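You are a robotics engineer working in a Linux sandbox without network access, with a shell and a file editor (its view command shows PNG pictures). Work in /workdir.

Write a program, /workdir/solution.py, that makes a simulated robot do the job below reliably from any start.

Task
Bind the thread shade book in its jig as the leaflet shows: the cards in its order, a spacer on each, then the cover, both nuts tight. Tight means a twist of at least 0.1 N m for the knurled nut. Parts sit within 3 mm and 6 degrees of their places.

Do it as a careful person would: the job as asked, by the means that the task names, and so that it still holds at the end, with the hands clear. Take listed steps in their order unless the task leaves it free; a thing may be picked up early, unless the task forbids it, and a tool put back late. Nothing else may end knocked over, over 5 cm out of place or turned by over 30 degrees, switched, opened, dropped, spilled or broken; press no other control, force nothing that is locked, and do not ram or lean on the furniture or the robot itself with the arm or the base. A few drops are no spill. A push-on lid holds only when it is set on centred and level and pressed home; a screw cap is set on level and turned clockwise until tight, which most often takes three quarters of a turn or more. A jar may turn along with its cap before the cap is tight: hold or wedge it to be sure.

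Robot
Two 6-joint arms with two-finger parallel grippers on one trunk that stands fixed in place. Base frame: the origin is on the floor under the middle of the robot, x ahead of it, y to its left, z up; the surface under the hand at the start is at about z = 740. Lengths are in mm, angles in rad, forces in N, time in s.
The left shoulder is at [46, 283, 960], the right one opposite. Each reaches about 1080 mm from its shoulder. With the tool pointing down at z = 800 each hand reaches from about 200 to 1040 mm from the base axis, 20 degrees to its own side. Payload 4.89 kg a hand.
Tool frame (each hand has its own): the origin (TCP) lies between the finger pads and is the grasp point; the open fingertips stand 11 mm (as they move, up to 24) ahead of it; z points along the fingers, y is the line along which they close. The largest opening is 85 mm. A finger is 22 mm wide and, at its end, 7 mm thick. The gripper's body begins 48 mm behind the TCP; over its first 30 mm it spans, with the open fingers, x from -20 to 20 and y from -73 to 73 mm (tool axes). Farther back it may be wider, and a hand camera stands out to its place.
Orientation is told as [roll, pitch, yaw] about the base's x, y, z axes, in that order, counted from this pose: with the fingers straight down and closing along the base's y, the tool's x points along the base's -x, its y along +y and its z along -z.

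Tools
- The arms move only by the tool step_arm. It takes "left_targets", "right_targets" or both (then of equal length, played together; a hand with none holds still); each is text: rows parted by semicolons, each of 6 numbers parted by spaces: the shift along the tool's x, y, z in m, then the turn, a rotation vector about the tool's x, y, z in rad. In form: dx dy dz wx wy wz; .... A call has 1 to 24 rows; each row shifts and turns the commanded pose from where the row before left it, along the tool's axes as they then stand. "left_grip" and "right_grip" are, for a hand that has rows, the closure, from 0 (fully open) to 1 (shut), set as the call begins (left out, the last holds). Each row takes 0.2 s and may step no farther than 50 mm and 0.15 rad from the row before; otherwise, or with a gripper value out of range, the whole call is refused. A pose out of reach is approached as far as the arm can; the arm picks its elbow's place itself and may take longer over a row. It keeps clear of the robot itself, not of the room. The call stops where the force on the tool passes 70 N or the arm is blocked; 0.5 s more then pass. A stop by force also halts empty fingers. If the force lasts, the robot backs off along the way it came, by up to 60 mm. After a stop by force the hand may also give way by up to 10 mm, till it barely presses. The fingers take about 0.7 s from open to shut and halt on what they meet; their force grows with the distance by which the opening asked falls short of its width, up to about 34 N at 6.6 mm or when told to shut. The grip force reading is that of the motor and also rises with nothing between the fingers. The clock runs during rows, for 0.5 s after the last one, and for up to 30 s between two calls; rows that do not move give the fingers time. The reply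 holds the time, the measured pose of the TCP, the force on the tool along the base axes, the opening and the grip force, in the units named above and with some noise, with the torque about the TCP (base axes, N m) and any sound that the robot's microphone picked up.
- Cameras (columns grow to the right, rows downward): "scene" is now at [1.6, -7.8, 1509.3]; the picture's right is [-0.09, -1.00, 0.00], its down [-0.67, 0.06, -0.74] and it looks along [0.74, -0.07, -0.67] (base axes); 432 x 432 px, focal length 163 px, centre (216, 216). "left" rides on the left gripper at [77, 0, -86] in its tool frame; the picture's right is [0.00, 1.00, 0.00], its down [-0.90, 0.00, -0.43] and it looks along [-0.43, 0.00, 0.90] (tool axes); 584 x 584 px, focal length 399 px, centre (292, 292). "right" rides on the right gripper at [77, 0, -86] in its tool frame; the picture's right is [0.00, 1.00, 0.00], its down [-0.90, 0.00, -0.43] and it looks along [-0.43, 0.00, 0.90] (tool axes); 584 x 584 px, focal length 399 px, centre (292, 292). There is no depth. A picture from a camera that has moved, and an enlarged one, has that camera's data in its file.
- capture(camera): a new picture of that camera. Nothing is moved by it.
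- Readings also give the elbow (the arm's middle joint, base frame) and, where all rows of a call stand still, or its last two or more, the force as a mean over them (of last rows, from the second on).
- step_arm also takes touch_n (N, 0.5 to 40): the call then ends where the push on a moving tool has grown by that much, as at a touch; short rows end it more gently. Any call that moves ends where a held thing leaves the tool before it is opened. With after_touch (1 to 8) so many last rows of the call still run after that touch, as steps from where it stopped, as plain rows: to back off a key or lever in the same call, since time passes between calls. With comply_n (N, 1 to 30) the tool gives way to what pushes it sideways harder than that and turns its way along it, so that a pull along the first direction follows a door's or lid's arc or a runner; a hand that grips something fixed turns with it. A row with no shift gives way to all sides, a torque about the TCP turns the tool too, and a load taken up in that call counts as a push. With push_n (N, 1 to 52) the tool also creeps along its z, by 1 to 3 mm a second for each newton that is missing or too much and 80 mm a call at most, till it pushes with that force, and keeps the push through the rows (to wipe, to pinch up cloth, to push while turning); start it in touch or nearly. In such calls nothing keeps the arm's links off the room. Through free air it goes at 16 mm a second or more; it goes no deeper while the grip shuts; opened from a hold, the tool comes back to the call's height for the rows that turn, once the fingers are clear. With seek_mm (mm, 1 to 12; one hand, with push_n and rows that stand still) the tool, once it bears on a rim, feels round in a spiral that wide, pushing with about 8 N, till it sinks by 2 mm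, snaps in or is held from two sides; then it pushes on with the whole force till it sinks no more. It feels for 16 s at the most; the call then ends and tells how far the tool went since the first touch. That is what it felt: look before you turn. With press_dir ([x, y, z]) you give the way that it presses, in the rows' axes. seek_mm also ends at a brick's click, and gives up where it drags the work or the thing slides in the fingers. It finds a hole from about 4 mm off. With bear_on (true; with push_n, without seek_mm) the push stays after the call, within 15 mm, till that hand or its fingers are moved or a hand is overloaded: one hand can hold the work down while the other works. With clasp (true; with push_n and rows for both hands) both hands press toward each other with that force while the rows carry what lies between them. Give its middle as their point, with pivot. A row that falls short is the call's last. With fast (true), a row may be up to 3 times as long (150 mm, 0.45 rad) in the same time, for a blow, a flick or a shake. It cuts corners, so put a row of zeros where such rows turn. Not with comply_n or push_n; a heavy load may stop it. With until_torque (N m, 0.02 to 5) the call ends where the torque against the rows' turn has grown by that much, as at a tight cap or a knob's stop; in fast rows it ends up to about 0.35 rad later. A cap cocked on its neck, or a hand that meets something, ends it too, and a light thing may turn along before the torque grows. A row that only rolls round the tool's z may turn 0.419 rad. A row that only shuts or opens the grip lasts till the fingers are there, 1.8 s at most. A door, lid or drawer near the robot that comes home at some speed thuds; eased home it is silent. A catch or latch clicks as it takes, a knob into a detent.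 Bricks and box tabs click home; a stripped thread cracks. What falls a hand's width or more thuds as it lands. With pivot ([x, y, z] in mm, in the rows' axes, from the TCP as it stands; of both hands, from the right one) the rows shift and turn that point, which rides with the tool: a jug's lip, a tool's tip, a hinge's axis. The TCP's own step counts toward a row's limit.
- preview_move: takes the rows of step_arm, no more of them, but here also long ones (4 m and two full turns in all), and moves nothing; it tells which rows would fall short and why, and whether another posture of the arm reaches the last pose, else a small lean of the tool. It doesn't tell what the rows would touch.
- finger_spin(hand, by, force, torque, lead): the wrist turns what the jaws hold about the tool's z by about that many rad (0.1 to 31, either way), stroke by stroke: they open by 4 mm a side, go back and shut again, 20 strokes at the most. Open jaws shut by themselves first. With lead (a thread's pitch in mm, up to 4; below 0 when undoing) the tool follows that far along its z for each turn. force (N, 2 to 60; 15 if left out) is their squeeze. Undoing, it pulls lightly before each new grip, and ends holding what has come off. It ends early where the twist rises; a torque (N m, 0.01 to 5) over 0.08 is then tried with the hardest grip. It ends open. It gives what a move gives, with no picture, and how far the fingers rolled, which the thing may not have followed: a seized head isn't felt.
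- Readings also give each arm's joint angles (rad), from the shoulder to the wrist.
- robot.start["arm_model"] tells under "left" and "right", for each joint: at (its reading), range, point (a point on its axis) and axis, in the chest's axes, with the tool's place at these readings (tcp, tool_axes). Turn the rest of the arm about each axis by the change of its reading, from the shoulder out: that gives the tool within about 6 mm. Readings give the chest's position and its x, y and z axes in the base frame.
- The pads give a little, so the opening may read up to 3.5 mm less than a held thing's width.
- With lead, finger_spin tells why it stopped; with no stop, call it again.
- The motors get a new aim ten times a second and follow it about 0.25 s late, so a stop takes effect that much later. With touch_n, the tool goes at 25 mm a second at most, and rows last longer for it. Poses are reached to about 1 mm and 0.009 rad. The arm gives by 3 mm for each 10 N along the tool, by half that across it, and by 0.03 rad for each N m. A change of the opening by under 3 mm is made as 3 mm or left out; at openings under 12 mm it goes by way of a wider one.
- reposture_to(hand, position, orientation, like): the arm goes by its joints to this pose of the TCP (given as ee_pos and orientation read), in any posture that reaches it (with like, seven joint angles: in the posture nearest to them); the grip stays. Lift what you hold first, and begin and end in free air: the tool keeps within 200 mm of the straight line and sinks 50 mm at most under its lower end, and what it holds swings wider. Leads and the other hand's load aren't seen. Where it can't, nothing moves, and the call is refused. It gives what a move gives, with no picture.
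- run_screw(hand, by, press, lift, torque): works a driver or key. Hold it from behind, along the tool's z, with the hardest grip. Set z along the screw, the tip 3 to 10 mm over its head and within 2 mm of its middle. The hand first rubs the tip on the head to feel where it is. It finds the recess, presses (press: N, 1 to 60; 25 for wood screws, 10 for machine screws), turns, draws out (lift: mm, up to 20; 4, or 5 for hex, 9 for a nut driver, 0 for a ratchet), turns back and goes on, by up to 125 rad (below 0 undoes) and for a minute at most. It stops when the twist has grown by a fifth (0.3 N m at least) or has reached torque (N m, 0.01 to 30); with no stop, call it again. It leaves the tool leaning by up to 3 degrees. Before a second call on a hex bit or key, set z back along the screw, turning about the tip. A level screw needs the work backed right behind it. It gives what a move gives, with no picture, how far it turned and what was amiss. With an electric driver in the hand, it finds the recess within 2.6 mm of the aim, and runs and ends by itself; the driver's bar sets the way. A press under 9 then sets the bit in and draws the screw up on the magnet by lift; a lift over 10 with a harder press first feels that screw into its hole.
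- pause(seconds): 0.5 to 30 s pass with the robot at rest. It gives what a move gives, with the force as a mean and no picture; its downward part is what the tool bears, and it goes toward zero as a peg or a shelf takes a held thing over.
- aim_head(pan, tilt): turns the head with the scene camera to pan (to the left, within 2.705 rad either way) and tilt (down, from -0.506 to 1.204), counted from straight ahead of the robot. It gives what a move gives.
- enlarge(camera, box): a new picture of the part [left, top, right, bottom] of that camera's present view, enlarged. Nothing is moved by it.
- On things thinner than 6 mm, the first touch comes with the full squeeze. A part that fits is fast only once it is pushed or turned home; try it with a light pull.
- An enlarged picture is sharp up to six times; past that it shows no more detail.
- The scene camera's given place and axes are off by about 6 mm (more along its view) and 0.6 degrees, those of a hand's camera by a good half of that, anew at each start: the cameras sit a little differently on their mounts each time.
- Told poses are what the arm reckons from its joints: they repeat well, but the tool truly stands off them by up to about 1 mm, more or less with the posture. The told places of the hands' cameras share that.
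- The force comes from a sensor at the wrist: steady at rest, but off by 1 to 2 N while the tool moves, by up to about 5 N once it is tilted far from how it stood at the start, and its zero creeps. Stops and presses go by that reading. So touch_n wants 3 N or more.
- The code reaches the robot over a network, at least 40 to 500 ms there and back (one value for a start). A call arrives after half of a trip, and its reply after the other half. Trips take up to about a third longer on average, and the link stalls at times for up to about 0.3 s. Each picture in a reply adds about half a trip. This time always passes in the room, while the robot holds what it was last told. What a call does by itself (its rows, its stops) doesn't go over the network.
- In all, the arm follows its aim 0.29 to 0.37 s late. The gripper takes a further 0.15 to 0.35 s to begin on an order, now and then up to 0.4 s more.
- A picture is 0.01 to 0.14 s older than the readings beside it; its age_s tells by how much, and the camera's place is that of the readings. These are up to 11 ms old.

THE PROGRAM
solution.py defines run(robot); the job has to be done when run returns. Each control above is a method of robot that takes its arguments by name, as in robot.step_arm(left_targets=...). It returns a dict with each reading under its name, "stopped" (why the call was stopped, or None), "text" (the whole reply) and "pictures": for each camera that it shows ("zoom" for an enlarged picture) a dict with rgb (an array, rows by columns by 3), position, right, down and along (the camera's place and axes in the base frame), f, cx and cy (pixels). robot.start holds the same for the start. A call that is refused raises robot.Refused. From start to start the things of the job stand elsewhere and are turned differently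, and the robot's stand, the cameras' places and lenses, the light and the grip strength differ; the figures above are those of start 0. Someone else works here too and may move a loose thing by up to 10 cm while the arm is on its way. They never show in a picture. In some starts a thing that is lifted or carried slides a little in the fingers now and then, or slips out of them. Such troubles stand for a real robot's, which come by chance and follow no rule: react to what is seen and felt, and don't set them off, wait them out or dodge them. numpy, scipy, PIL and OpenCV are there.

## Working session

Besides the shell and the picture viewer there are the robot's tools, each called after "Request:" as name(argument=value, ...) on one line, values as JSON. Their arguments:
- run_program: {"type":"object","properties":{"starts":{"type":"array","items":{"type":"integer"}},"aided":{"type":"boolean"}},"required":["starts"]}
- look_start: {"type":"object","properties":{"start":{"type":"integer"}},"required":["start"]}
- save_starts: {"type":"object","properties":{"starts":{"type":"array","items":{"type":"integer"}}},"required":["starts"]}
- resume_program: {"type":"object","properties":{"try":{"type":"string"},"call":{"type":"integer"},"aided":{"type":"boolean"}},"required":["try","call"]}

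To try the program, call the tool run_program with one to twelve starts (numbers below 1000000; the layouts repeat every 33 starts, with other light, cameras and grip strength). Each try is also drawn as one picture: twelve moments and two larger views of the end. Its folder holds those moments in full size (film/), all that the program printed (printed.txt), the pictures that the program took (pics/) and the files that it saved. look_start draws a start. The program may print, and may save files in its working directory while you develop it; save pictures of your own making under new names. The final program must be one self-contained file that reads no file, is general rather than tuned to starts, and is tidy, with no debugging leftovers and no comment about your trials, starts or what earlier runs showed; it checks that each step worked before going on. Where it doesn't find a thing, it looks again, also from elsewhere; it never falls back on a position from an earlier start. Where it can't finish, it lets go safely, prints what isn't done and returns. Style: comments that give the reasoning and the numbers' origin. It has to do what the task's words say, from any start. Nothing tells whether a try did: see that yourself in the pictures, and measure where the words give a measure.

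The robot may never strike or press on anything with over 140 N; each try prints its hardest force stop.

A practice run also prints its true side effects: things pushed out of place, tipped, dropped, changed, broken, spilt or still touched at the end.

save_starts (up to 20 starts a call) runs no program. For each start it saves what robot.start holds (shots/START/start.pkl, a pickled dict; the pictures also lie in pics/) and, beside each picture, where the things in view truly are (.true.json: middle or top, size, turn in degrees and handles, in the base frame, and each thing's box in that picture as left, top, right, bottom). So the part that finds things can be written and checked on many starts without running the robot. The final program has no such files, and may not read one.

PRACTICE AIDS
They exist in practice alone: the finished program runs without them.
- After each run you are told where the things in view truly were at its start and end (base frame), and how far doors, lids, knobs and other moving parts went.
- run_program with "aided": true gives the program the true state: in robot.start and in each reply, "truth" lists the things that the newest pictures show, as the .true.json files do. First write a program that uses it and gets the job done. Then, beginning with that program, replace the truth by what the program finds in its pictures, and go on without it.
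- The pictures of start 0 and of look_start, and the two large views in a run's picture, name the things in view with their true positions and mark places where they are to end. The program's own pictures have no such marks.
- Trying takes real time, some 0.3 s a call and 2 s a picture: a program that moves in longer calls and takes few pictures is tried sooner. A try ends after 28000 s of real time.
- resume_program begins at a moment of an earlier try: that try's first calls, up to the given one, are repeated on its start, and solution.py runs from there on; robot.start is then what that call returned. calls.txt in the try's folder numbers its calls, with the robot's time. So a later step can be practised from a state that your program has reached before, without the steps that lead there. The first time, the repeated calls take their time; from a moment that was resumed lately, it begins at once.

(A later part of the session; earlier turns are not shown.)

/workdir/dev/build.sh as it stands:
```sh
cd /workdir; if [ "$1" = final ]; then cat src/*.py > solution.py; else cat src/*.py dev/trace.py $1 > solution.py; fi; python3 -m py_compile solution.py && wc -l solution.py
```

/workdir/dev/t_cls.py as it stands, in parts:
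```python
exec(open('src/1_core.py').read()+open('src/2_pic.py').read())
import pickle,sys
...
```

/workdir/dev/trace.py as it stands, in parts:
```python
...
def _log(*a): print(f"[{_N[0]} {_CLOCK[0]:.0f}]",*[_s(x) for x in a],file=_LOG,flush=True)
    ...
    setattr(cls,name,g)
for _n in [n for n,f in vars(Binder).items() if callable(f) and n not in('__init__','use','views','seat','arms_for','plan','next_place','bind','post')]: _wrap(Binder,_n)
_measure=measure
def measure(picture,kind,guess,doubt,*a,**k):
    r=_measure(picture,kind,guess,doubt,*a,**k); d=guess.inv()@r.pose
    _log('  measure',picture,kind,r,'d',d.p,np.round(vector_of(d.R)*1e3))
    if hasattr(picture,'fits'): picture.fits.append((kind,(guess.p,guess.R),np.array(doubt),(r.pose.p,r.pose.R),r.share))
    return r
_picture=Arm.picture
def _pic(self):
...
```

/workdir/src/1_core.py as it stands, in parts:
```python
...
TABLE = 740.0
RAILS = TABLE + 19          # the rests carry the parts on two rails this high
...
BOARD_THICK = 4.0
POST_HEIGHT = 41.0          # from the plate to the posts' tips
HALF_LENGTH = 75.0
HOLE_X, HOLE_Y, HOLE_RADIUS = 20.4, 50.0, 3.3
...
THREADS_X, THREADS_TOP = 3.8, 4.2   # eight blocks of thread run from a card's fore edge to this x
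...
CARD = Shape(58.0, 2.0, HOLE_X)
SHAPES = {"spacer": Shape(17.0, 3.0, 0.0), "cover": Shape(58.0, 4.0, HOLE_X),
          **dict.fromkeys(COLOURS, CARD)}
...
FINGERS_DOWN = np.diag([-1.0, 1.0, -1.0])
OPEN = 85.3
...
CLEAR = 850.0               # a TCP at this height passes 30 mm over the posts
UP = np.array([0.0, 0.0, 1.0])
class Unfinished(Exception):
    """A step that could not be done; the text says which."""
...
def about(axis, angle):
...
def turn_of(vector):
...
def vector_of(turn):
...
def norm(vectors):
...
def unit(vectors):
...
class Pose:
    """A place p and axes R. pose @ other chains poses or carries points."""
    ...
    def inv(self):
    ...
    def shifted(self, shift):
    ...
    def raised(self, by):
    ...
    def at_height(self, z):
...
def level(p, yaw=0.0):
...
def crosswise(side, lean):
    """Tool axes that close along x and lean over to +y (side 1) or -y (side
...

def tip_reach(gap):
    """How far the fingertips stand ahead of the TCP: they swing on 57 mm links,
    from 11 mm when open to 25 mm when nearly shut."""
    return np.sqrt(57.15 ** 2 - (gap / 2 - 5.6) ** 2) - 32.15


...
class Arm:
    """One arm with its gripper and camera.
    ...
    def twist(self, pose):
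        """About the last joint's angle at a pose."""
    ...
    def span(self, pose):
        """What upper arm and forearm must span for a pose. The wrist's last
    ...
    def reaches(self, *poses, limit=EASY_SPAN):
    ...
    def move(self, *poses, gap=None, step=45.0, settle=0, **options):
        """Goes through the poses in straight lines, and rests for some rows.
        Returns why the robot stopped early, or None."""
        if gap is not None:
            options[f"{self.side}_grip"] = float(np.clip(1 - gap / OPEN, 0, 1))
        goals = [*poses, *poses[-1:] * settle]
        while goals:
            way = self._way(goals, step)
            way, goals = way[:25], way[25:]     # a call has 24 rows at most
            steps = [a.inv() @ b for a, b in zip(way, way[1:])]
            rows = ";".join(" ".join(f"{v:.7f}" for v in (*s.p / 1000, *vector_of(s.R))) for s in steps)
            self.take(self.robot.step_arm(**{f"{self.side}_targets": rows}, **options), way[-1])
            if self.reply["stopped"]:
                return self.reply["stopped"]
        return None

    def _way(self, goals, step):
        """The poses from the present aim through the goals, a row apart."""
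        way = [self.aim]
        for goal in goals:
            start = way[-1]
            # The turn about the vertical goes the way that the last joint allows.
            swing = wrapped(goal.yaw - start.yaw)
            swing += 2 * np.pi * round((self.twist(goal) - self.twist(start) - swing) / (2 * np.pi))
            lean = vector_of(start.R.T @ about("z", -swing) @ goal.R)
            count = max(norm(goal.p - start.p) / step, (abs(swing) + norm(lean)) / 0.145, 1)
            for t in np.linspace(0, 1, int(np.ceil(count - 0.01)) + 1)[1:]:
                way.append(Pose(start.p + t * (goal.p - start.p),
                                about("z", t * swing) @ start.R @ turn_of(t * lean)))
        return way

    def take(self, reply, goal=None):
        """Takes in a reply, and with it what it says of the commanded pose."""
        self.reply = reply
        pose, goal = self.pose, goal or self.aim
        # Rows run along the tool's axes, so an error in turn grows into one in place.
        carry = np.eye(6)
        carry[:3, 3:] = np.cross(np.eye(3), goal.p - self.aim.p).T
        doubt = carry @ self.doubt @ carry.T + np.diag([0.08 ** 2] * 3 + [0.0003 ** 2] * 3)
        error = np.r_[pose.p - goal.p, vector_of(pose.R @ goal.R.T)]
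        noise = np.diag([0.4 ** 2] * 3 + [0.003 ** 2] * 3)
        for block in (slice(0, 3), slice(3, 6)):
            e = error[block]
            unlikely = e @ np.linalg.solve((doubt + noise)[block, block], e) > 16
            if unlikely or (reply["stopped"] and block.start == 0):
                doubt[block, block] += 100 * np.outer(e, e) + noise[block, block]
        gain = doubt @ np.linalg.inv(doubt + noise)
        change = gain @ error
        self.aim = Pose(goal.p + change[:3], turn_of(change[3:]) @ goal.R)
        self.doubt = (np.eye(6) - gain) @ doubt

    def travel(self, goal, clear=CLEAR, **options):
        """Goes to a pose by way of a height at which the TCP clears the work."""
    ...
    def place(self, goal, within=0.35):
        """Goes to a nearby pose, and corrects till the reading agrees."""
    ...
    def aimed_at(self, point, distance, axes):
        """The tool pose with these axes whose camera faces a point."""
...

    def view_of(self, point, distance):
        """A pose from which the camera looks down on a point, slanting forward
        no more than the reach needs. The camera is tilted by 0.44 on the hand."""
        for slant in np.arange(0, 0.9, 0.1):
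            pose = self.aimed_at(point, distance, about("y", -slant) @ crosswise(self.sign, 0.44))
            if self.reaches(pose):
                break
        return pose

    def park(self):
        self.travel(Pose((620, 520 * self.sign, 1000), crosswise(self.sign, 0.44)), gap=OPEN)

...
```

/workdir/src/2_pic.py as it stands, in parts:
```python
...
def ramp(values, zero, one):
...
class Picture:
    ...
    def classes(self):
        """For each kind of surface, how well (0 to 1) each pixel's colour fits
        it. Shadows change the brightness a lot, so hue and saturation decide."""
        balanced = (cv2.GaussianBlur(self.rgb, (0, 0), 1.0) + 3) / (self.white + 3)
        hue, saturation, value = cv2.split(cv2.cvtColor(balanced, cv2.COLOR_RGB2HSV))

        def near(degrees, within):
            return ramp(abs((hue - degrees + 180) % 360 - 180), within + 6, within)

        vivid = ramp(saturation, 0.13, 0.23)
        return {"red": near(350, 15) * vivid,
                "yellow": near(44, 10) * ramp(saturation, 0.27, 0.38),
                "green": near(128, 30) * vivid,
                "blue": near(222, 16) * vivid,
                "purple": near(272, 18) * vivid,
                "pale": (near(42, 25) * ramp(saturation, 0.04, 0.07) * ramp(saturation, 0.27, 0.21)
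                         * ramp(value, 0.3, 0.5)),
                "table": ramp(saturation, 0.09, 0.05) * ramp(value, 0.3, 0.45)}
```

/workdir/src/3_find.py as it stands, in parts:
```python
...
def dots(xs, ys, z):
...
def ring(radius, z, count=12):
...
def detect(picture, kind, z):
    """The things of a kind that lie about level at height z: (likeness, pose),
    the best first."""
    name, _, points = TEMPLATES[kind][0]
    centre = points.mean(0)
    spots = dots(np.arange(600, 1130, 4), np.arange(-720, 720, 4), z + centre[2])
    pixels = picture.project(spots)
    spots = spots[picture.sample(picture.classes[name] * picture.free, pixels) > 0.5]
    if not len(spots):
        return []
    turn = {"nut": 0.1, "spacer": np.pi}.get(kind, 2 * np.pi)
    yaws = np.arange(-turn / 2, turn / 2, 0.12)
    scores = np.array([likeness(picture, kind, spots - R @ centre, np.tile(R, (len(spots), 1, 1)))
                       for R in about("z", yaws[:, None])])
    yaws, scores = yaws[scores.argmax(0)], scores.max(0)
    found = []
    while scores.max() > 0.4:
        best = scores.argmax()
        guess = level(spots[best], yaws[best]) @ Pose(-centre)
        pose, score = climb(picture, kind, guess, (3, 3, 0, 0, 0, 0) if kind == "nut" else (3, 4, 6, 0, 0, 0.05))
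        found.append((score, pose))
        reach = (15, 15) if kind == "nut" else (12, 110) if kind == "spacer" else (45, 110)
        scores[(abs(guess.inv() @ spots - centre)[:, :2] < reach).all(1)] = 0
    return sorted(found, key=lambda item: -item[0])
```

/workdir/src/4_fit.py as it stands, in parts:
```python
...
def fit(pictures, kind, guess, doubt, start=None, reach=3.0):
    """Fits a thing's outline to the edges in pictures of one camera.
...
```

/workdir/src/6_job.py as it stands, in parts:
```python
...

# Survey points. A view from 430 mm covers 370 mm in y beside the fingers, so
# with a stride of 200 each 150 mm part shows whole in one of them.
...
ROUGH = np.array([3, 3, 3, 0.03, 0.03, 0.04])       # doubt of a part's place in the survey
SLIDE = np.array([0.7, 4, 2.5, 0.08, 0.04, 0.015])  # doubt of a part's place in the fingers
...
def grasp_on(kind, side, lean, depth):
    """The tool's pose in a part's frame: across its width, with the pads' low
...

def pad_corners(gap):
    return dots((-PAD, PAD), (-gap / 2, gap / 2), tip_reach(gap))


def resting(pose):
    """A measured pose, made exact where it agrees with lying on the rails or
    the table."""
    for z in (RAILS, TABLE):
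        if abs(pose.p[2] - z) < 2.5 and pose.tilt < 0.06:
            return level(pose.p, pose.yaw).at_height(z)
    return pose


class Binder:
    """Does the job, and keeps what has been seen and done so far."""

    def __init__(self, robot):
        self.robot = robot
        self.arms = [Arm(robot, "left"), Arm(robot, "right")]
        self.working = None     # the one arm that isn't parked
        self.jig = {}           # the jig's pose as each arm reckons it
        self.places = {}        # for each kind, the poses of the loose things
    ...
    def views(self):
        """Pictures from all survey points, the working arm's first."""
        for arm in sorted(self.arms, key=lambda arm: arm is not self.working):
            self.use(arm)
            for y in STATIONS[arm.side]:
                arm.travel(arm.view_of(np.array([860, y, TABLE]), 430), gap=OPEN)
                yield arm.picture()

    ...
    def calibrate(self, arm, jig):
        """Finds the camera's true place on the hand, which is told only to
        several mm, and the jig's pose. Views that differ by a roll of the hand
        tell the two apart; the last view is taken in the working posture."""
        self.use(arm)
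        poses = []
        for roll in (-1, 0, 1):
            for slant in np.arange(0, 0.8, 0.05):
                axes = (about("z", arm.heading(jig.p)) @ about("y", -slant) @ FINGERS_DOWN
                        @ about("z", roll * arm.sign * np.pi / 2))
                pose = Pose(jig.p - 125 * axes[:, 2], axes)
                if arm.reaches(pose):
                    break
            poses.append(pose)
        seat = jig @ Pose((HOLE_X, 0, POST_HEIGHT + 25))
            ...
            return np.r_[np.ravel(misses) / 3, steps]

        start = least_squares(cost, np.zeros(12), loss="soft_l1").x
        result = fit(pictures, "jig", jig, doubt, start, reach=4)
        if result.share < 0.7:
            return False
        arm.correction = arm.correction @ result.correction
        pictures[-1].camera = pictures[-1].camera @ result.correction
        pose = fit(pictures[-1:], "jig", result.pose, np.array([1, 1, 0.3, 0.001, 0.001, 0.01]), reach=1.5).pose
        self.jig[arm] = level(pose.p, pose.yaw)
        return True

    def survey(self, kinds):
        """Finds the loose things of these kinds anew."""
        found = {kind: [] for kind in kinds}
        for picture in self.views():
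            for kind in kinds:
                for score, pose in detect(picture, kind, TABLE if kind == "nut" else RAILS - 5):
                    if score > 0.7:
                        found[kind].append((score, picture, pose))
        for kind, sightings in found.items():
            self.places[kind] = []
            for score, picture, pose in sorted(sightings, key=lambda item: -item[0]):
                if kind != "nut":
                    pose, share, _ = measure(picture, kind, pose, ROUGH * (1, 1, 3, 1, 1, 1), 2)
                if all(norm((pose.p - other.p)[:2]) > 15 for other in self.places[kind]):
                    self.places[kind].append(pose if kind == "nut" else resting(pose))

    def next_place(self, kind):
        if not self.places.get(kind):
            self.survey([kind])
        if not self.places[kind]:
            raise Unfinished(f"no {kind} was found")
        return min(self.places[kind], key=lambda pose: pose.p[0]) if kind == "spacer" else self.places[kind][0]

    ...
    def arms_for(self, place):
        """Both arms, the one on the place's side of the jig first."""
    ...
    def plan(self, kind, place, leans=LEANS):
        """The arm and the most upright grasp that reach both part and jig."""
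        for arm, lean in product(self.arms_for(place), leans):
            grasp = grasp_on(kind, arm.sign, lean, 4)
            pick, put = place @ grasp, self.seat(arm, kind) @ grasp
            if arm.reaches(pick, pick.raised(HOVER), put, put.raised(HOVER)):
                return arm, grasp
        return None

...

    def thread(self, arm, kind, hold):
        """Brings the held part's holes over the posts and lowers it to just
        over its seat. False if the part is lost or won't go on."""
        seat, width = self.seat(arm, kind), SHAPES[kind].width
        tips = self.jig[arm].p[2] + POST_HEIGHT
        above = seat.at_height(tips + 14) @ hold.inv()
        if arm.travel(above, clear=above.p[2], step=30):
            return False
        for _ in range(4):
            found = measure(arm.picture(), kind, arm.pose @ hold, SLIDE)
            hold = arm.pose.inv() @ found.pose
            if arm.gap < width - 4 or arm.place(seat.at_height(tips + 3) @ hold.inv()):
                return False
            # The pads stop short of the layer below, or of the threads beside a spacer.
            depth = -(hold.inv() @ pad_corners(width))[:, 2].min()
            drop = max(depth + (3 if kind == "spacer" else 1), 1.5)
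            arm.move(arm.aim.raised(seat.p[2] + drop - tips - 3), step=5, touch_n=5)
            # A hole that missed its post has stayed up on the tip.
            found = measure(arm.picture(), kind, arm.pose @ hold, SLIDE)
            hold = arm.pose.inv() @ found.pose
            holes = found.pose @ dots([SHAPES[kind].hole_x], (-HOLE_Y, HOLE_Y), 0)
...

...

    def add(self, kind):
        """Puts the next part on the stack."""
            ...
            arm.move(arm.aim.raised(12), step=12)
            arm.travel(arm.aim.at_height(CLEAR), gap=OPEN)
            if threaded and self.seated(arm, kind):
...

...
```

View /tmp/m.png

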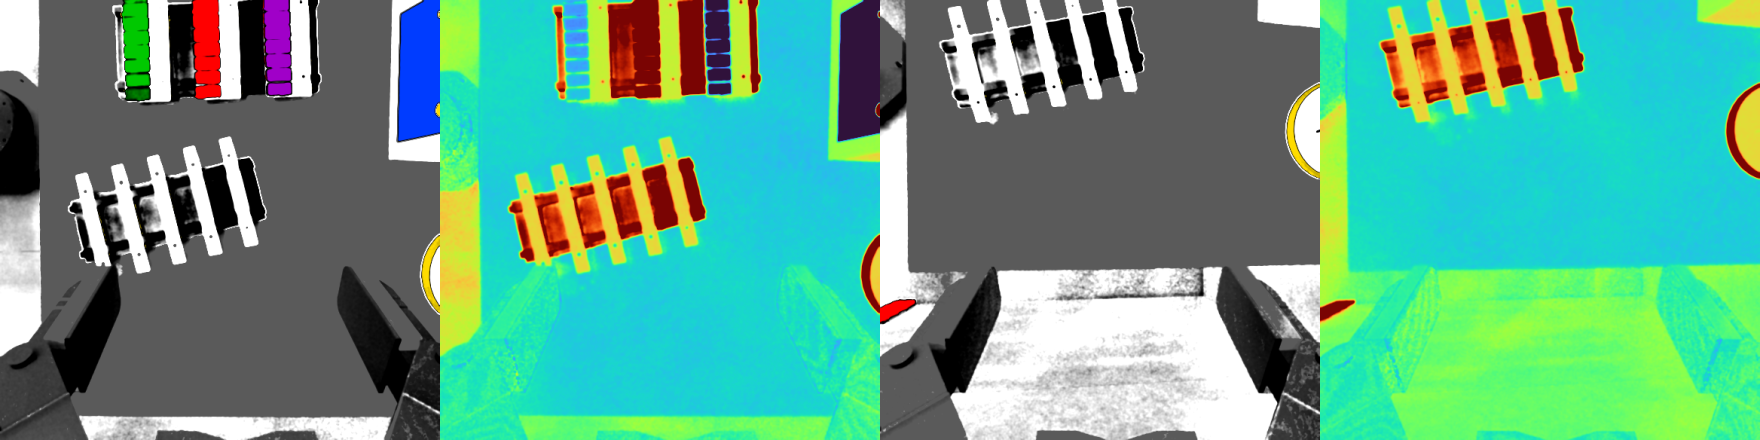

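```bash
cd /workdir; python3 - <<'E'
s=open('src/1_core.py').read()
a=s.index('    def _way(self'); b=s.index('    def take(self')
s=s[:a]+'''    def _way(self, goals, step):
        """The poses from the present aim through the goals, a row apart. Lean
        and roll change separately, so that the wrist moves about straight too
        and stays within reach."""
        way = [self.aim]
        for goal in goals:
            start = way[-1]
            (lean, roll), (end_lean, end_roll) = lean_and_roll(start), lean_and_roll(goal)
            # The roll goes the way round that the last joint allows.
            swing = end_roll - roll
            swing += 2 * np.pi * round((self.twist(goal) - self.twist(start) - swing) / (2 * np.pi))
            count = max(norm(goal.p - start.p) / step, (abs(swing) + norm(end_lean - lean)) / 0.14, 1)
            for t in np.linspace(0, 1, int(np.ceil(count - 0.01)) + 1)[1:]:
                way.append(Pose(start.p + t * (goal.p - start.p),
                                turn_of(lean + t * (end_lean - lean)) @ about("z", roll + t * swing) @ FINGERS_DOWN))
        return way

'''+s[b:]
s=s.replace('''def tip_reach(gap):''','''def lean_and_roll(tool):
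    """A tool's axes as a turn about the vertical (roll) from fingers down,
    followed by a turn about a level axis (lean, a rotation vector)."""
    lean = unit(np.cross(tool.R[:, 2], UP)) * (np.pi - tool.tilt)
    return lean, Pose(R=turn_of(-lean) @ tool.R).yaw


def tip_reach(gap):''')
s=s.replace('''            if self.reply["stopped"]:
                return self.reply["stopped"]
        return None
''','''            if self.reply["stopped"]:
                return self.reply["stopped"]
            miss = way[-1].inv() @ self.pose
            if "push_n" not in options and (norm(miss.p) > 5 or norm(vector_of(miss.R)) > 0.05):
                return "fell short"
        return None
''')
a=s.index('    def view_of'); b=s.index('    def park')
s=s[:a]+'''    def view_of(self, point, distance, side=None):
        """A pose from which the camera looks down on a point, slanting forward
        no more than the reach needs. The camera is tilted by 0.44 on the hand."""
        for slant in np.arange(0, 0.9, 0.1):
            pose = self.aimed_at(point, distance, about("y", -slant) @ crosswise(side or self.sign, 0.44))
            if self.reaches(pose):
                break
        return pose

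'''+s[b:]
s=s.replace("Pose((620, 520 * self.sign, 1000)","Pose((600, 470 * self.sign, 1000)")
s=s.replace("POST_HEIGHT = 41.0          # from the plate to the posts' tips","POST_HEIGHT = 41.0          # from the plate to the posts' tips\nSHOULDER = 31.7             # to where the plain shafts end in a small step under the thread")
open('src/1_core.py','w').write(s)

s=open('src/2_pic.py').read()
s=s.replace('''"pale": (near(42, 25) * ramp(saturation, 0.04, 0.07) * ramp(saturation, 0.27, 0.21)''','''"pale": (near(50, 20) * ramp(saturation, 0.04, 0.07) * ramp(saturation, 0.26, 0.2)''')
open('src/2_pic.py','w').write(s)
s=open('src/3_find.py').read()
s=s.replace("while scores.max() > 0.4:","while scores.max() > 0.3:")
open('src/3_find.py','w').write(s)

s=open('src/6_job.py').read()
a=s.index('# Survey points'); b=s.index('LEANS =')
s=s[:a]+'''# Survey points: y, and the side to which the hand leans. From 430 mm a view
# covers 315 mm away from that side and 55 toward it, up to the fingers, so each
# 150 mm part shows whole in one of them.
STATIONS = {"left": ((260, 1), (440, 1), (380, -1)), "right": ((-130, -1), (-330, -1), (-280, 1))}
'''+s[b:]
s=s.replace('''            for y in STATIONS[arm.side]:
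                arm.travel(arm.view_of(np.array([860, y, TABLE]), 430), gap=OPEN)''','''            for y, side in STATIONS[arm.side]:
                arm.travel(arm.view_of(np.array([860, y, TABLE]), 430, side), gap=OPEN)''')
s=s.replace("for roll in (-1, 0, 1):","for roll in (1, 0, -1):")
s=s.replace('''        pose = fit(pictures[-1:], "jig", result.pose, np.array([1, 1, 0.3, 0.001, 0.001, 0.01]), reach=1.5).pose
        self.jig[arm] = level(pose.p, pose.yaw)
        return True
''','''        self.jig[arm] = level(result.pose.p, result.pose.yaw)
        self.sight_posts(arm, pictures[-1])
        return True

    def sight_posts(self, arm, picture):
        """Updates the jig's pose from the posts' tips. What the arm reckons is
        off by up to 1 mm with its posture, so this is done near the one in
        which it threads."""
        result = fit([picture], "posts", self.jig[arm], np.array([0.5, 0.5, 0.2, 0, 0, 0.005]), reach=1.5)
        if result.share > 0.8:
            self.jig[arm] = result.pose
''')
a=s.index('    def survey'); b=s.index('    def next_place')
s=s[:a]+'''    def survey(self, kinds):
        """Finds the loose things of these kinds anew."""
        found = {kind: [] for kind in kinds}
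        for picture in self.views():
            for kind in kinds:
                found[kind] += sightings(picture, kind)
        for kind in kinds:
            self.places[kind] = []
            for _, pose in sorted(found[kind], key=lambda item: -item[0]):
                if all(norm((pose.p - other.p)[:2]) > 12 for other in self.places[kind]):
                    self.places[kind].append(pose)

'''+s[b:]
s=s.replace('''class Binder:''','''def sightings(picture, kind):
    """The things of a kind in a picture, as (merit, pose): found by their
    colours and confirmed by their edges."""
    found = []
    for score, pose in detect(picture, kind, TABLE if kind == "nut" else RAILS - 3):
        if kind == "nut":
            if score > 0.7:
                found.append((score, pose))
            continue
        pose, share, _ = measure(picture, kind, pose, ROUGH * (1, 1, 3, 1, 1, 1), 2)
        if share > 0.8 and score > 0.35:
            if kind == "spacer" and abs(pose.yaw) > np.pi / 2:      # it has no front
                pose = pose @ level((0, 0, 0), np.pi)
            found.append((score + share, resting(pose, 5)))
    return found


class Binder:''')
s=s.replace('''def resting(pose):''','''def resting(pose, within=2.5):''').replace("abs(pose.p[2] - z) < 2.5 and pose.tilt < 0.06","abs(pose.p[2] - z) < within and pose.tilt < 0.025 * within")
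s=s.replace('''        for arm, lean in product(self.arms_for(place), leans):
            grasp = grasp_on(kind, arm.sign, lean, 4)''','''        # The top layers must pass the posts' shoulders before the pads land on the stack.
        depth = np.clip(SHOULDER - 1.2 - self.height - pad_room(kind), 1, 4)
        for arm, lean in product(self.arms_for(place), leans):
            grasp = grasp_on(kind, arm.sign, lean, depth)''')
s=s.replace('''def pad_corners(gap):''','''def pad_room(kind):
    """How high over a part's seat the pads stay: clear of the layer below, or
    of the threads beside a spacer."""
    return 0.5 + (THREADS_TOP - CARD.thick) * (kind == "spacer")


def pad_corners(gap):''')
a=s.index('    def thread(self'); b=s.index('    def add(self')
s=s[:a]+'''    def held(self, arm, kind, hold):
        """The held part's pose in the tool frame, measured anew."""
        return arm.pose.inv() @ measure(arm.picture(), kind, arm.pose @ hold, SLIDE).pose

    def thread(self, arm, kind, hold):
        """Brings the held part's holes over the posts and lowers it to just
        over its seat. False if the part is lost or won't go on."""
        seat, (width, _, hole_x) = self.seat(arm, kind), SHAPES[kind]
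        tips, shoulder = self.jig[arm].p[2] + POST_HEIGHT, self.jig[arm].p[2] + SHOULDER

        def tool_for(z):
            return seat.at_height(z) @ hold.inv()

        def hole_heights():
            return (arm.pose @ hold @ dots([hole_x], (-HOLE_Y, HOLE_Y), 0))[:, 2]

        if arm.travel(tool_for(tips + 14), clear=tool_for(tips + 14).p[2], step=30):
            return False
        for _ in range(4):
            hold = self.held(arm, kind, hold)
            if arm.gap < width - 4 or arm.place(tool_for(tips + 3)):
                return False
            depth = -(hold.inv() @ pad_corners(width))[:, 2].min()
            low = seat.p[2] + max(depth + pad_room(kind), 1)
            arm.move(arm.aim.raised(low - tips - 3), step=5, touch_n=5)
            hold = self.held(arm, kind, hold)
            # A hole that missed its post has stayed up on the tip.
            if hole_heights().max() < tips - 4:
                break
            if arm.move(arm.aim.raised(tips + 12 - hole_heights().min()), step=10):
                return False
        else:
            return False
        # The holes have only 0.8 mm of play on the shafts, about what the arm
        # errs by. One that has caught on a shoulder comes off it in a small circle.
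        for radius in (0.7, 1.1, 1.5):
            z = hole_heights().max()
            if z < max(shoulder - 1.5, low + 0.7):
                break
            circle = np.tile(ring(radius, 0, 8), (2, 1)) - np.outer(np.linspace(0, min(2.5, z - low), 16), UP)
            arm.move(*(tool_for(z).shifted(shift) for shift in circle), touch_n=12)
            arm.move(tool_for(low), step=5, touch_n=5)
        return arm.gap > width - 4

    def seated(self, arm, kind):
        """Whether the part lies flat on the stack. One that hangs on the posts
        is noted as the next to be picked."""
        seat, picture = self.seat(arm, kind), arm.picture()
        self.sight_posts(arm, picture)
        found = measure(picture, kind, seat, np.array([0.7, 0.7, 1.5, 0.02, 0.02, 0.01]), 3)
        off = seat.inv() @ found.pose
        if found.share > 0.6 and norm(off.p) < 2.5 and norm(vector_of(off.R)) < 0.05:
            return True
        self.places[kind] = [found.pose] if found.share > 0.7 else []
        return False

'''+s[b:]
s=s.replace('''                return
            self.places[kind] = []
        raise Unfinished(f"the {kind} could''','''                return
            if not threaded:
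                self.places[kind] = []
        raise Unfinished(f"the {kind} could''')
s=s.replace("arm.travel(arm.aim.at_height(CLEAR), gap=OPEN)","arm.travel(arm.aim.at_height(CLEAR - 10), clear=0, gap=OPEN)")
open('src/6_job.py','w').write(s)
s=open('dev/trace.py').read()
s=s.replace("'next_place','bind','post')","'next_place','bind','post','held','sight_posts')")
s=s.replace('''_picture=Arm.picture''','''_move=Arm.move
def _mv(self,*a,**k):
    r=_move(self,*a,**k)
    if r=='fell short': _log('  SHORT',self,a[-1],self.pose,self.span(a[-1]),self.reply['text'][:200].replace(chr(10),' '))
    return r
Arm.move=_mv
_picture=Arm.picture''').replace('''    _log('  measure',picture''','''    if r.share>.75 or doubt[2]<8: _log('  measure',picture''').replace("[:170]","[:75]")
open('dev/trace.py','w').write(s)
E
sh dev/build.sh
```

```text
1064 solution.py
```

Request:
run_program(starts=[6])

```text
start 6: the program ran to its end; ended at 374 s after 228 calls; force stops 0; side effects: none; picture: runs/012_start6/film.png
truly, at the start (base frame, mm): red shade card middle [849.0, -102.0, 761.0], turned -88.0 degrees; spine spacer middle [683.0, -350.0, 760.0], turned -76.0 degrees; yellow shade card middle [938.0, 325.0, 761.0], turned -93.0 degrees; spine spacer middle [731.0, -338.0, 760.0], turned -76.0 degrees; green shade card middle [754.0, -104.0, 761.0], turned -88.0 degrees; spine spacer middle [780.0, -327.0, 760.0], turned -76.0 degrees; blue shade card middle [748.0, 336.0, 761.0], turned -93.0 degrees; spine spacer middle [828.0, -315.0, 760.0], turned -76.0 degrees; purple shade card middle [944.0, -99.0, 761.0], turned -88.0 degrees; spine spacer middle [877.0, -303.0, 760.0], turned -76.0 degrees; stitched cover middle [843.0, 330.0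, 761.0], turned -93.0 degrees; knurled nut middle [740.0, 213.0, 746.0], turned -93.0 degrees; spacer rest middle [780.0, -327.0, 749.0], turned -76.0 degrees; left card rest middle [843.0, 330.0, 749.0], turned -93.0 degrees; back board middle [811.0, 80.0, 770.0], turned -90.0 degrees; right card rest middle [849.0, -102.0, 749.0], turned -88.0 degrees
truly, at the end (base frame, mm): spine spacer middle [831.0, 79.0, 776.0], turned -90.0 degrees; stitched cover middle [811.0, 79.0, 779.0], turned -90.0 degrees; knurled nut middle [892.0, 88.0, 746.0], turned -180.0 degrees; knurled nut middle [740.0, 213.0, 746.0], turned -93.0 degrees; spacer rest middle [780.0, -327.0, 749.0], turned -76.0 degrees; left card rest middle [843.0, 330.0, 749.0], turned -93.0 degrees
```

```bash
cd /workdir; cat > dev/tr.sh <<'E'
# compact trace: $1 run prefix, $2 grep pattern
f=$(ls -d /workdir/runs/$1* | tail -1); sed 's/  */ /g; s/\.\([0-9]\)0\b/.\1/g; s/stopped in row/row/; s/ t0\.000//g; s/ (\(left\|right\) hand)//; s/the force on the tool changed.*/touch/' $f/trace.txt | grep -E "${2:-.}" | cut -c1-${3:-170}
E
sh dev/tr.sh 012 'SHORT|STOP|False|< calib|< survey|> add|seated True' 250 | grep -v "seated True"; sh dev/tr.sh 012 | grep -B1 "seated" | grep measure | cut -c1-130; tail -3 runs/012_start6/calls.txt; sh dev/tr.sh 012 | tail -22
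```

```text
[13 27] < calibrate True {L:<811.0,79.4,749.3 y0.006>} [-1. 2.5 -3.1]
[23 48] < calibrate True {L:<811.0,79.4,749.3 y0.006> R:<811.3,79.8,750.1 y-0.003>} [-2.9 2.1 3.7]
[39 90] < survey None {spacer:(<779.1,-328.7,759.0 y0.236>,<876.8,-302.7,764.7 y0.236 t0.043>,<828.8,-313.3,759.0 y0.234>,<682.6,-348.6,759.0 y0.222>,<731.3,-336.8,759.0 y0.229>) cover:(<842.3,331.1,759.0 y-0.051>) red:(<850.4,-101.0,759.0 y0.027>) y
[39 90] > add red
[50 113] step_arm r (811.6,69.4,796.9) F (-1.0,-0.1,2.5) gap 57.9 STOP row 5: touch
[57 124] > add spacer
[74 148] > add yellow
[89 172] > add spacer
[104 195] > add green
[121 217] > add spacer
[138 241] > add blue
[151 262] step_arm l (811.0,90.0,796.8) F (-0.2,0.3,1.9) gap 57.9 STOP row 5: touch
[158 271] > add spacer
[171 292] step_arm r (831.7,63.1,803.2) F (-0.3,0.9,1.7) gap 16.8 STOP row 3: touch
[178 302] > add purple
[195 324] > add spacer
[211 348] > add cover
[57 124] measure pic57 red <812.1,79.3,753.6 y-0.003 t0.008> sh 0.87 d [ 0.8 -0.6 -0.5] [-4. -6. -0.]
[74 148] measure pic74 spacer <832.2,79.0,755.6 y-0.004 t0.011> sh 0.91 d [ 0.4 -0.7 -1. ] [ -5. -10. -2.]
[89 172] measure pic89 yellow <811.5,79.6,757.8 y0.007 t0.015> sh 0.87 d [ 0.5 0.2 -0.5] [ 5. -14. 2.]
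[104 195] measure pic104 spacer <832.6,79.6,761.7 y-0.002 t0.023> sh 0.83 d [ 0.7 -0. 0.4] [-19. -12. 2.]
[121 217] measure pic121 green <811.5,79.1,763.7 y-0.009 t0.003> sh 0.83 d [-0. -0.8 -0.7] [-2. -1. -6.]
[138 241] measure pic138 spacer <831.9,79.7,765.4 y0.007 t0.006> sh 0.89 d [-0.1 0. -0.8] [ 3. 5. 11.]
[158 271] measure pic158 blue <810.9,79.4,767.2 y0.005 t0.007> sh 0.92 d [-0.6 0.2 -1.1] [6. 4. 1.]
[178 302] measure pic178 spacer <832.0,79.7,770.5 y0.006 t0.008> sh 0.94 d [ 0. 0.2 -0.7] [ 5. 6. 12.]
[195 324] measure pic195 purple <811.4,79.2,773.1 y-0.005 t0.005> sh 0.88 d [-0.1 -0.7 -1.1] [-2. 5. -0.]
[211 348] measure pic211 spacer <831.4,78.8,775.1 y-0.009 t0.001> sh 0.94 d [-0. -0.9 -1.2] [ 1. 1. -5.]
[226 370] measure pic226 cover <810.8,78.9,776.7 y0.006 t0.013> sh 0.9 d [-0.4 0.1 -1.5] [ 9. -10. 0.]
226 369.7 s capture
227 373.2 s step_arm
228 374.4 s step_arm
[210 348] > seated R spacer
[211 348] measure pic211 spacer <831.4,78.8,775.1 y-0.009 t0.001> sh 0.94 d [-0. -0.9 -1.2] [ 1. 1. -5.]
[211 348] < seated True
[211 348] < add None
[211 348] > add cover
[211 348] > pick cover
[211 348] > confirm L cover <842.3,331.1,759.0 y-0.051> <842.8,341.1,838.0 y1.520 t3.142> 66.0
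[214 355] measure pic214 cover <843.3,330.0,759.1 y-0.051 t0.007> sh 0.93 d [ 1. -1. 0.1] [ 2. -7. 0.]
[214 355] < confirm <843.3,330.0,759.0 y-0.051>
[216 357] step_arm l (844.1,340.4,778.0) F (-0.2,0.0,0.3) gap 65.9 
[217 360] step_arm l (844.1,340.5,777.8) F (-0.1,0.7,0.3) gap 57.9 
[217 360] < pick (L,<10.5,0.0,18.8 y1.568 t3.139>)
[217 360] > thread L cover <10.5,0.0,18.8 y1.568 t3.139>
[219 363] measure pic219 cover <809.8,78.5,804.3 y-0.004 t0.010> sh 0.94 d [ 0.1 -0.4 -0.2] [ 7. 3. -0.]
[221 365] step_arm l (810.7,89.7,798.7) F (-0.1,0.2,0.1) gap 57.9 
[222 365] measure pic222 cover <810.9,78.9,779.7 y0.005 t0.001> sh 0.93 d [ 0.1 0.2 -0. ] [ 0. -3. -1.]
[222 365] < thread True
[225 370] > seated L cover
[226 370] measure pic226 cover <810.8,78.9,776.7 y0.006 t0.013> sh 0.9 d [-0.4 0.1 -1.5] [ 9. -10. 0.]
[226 370] < seated True
[226 370] < add None
[228 374] end
```

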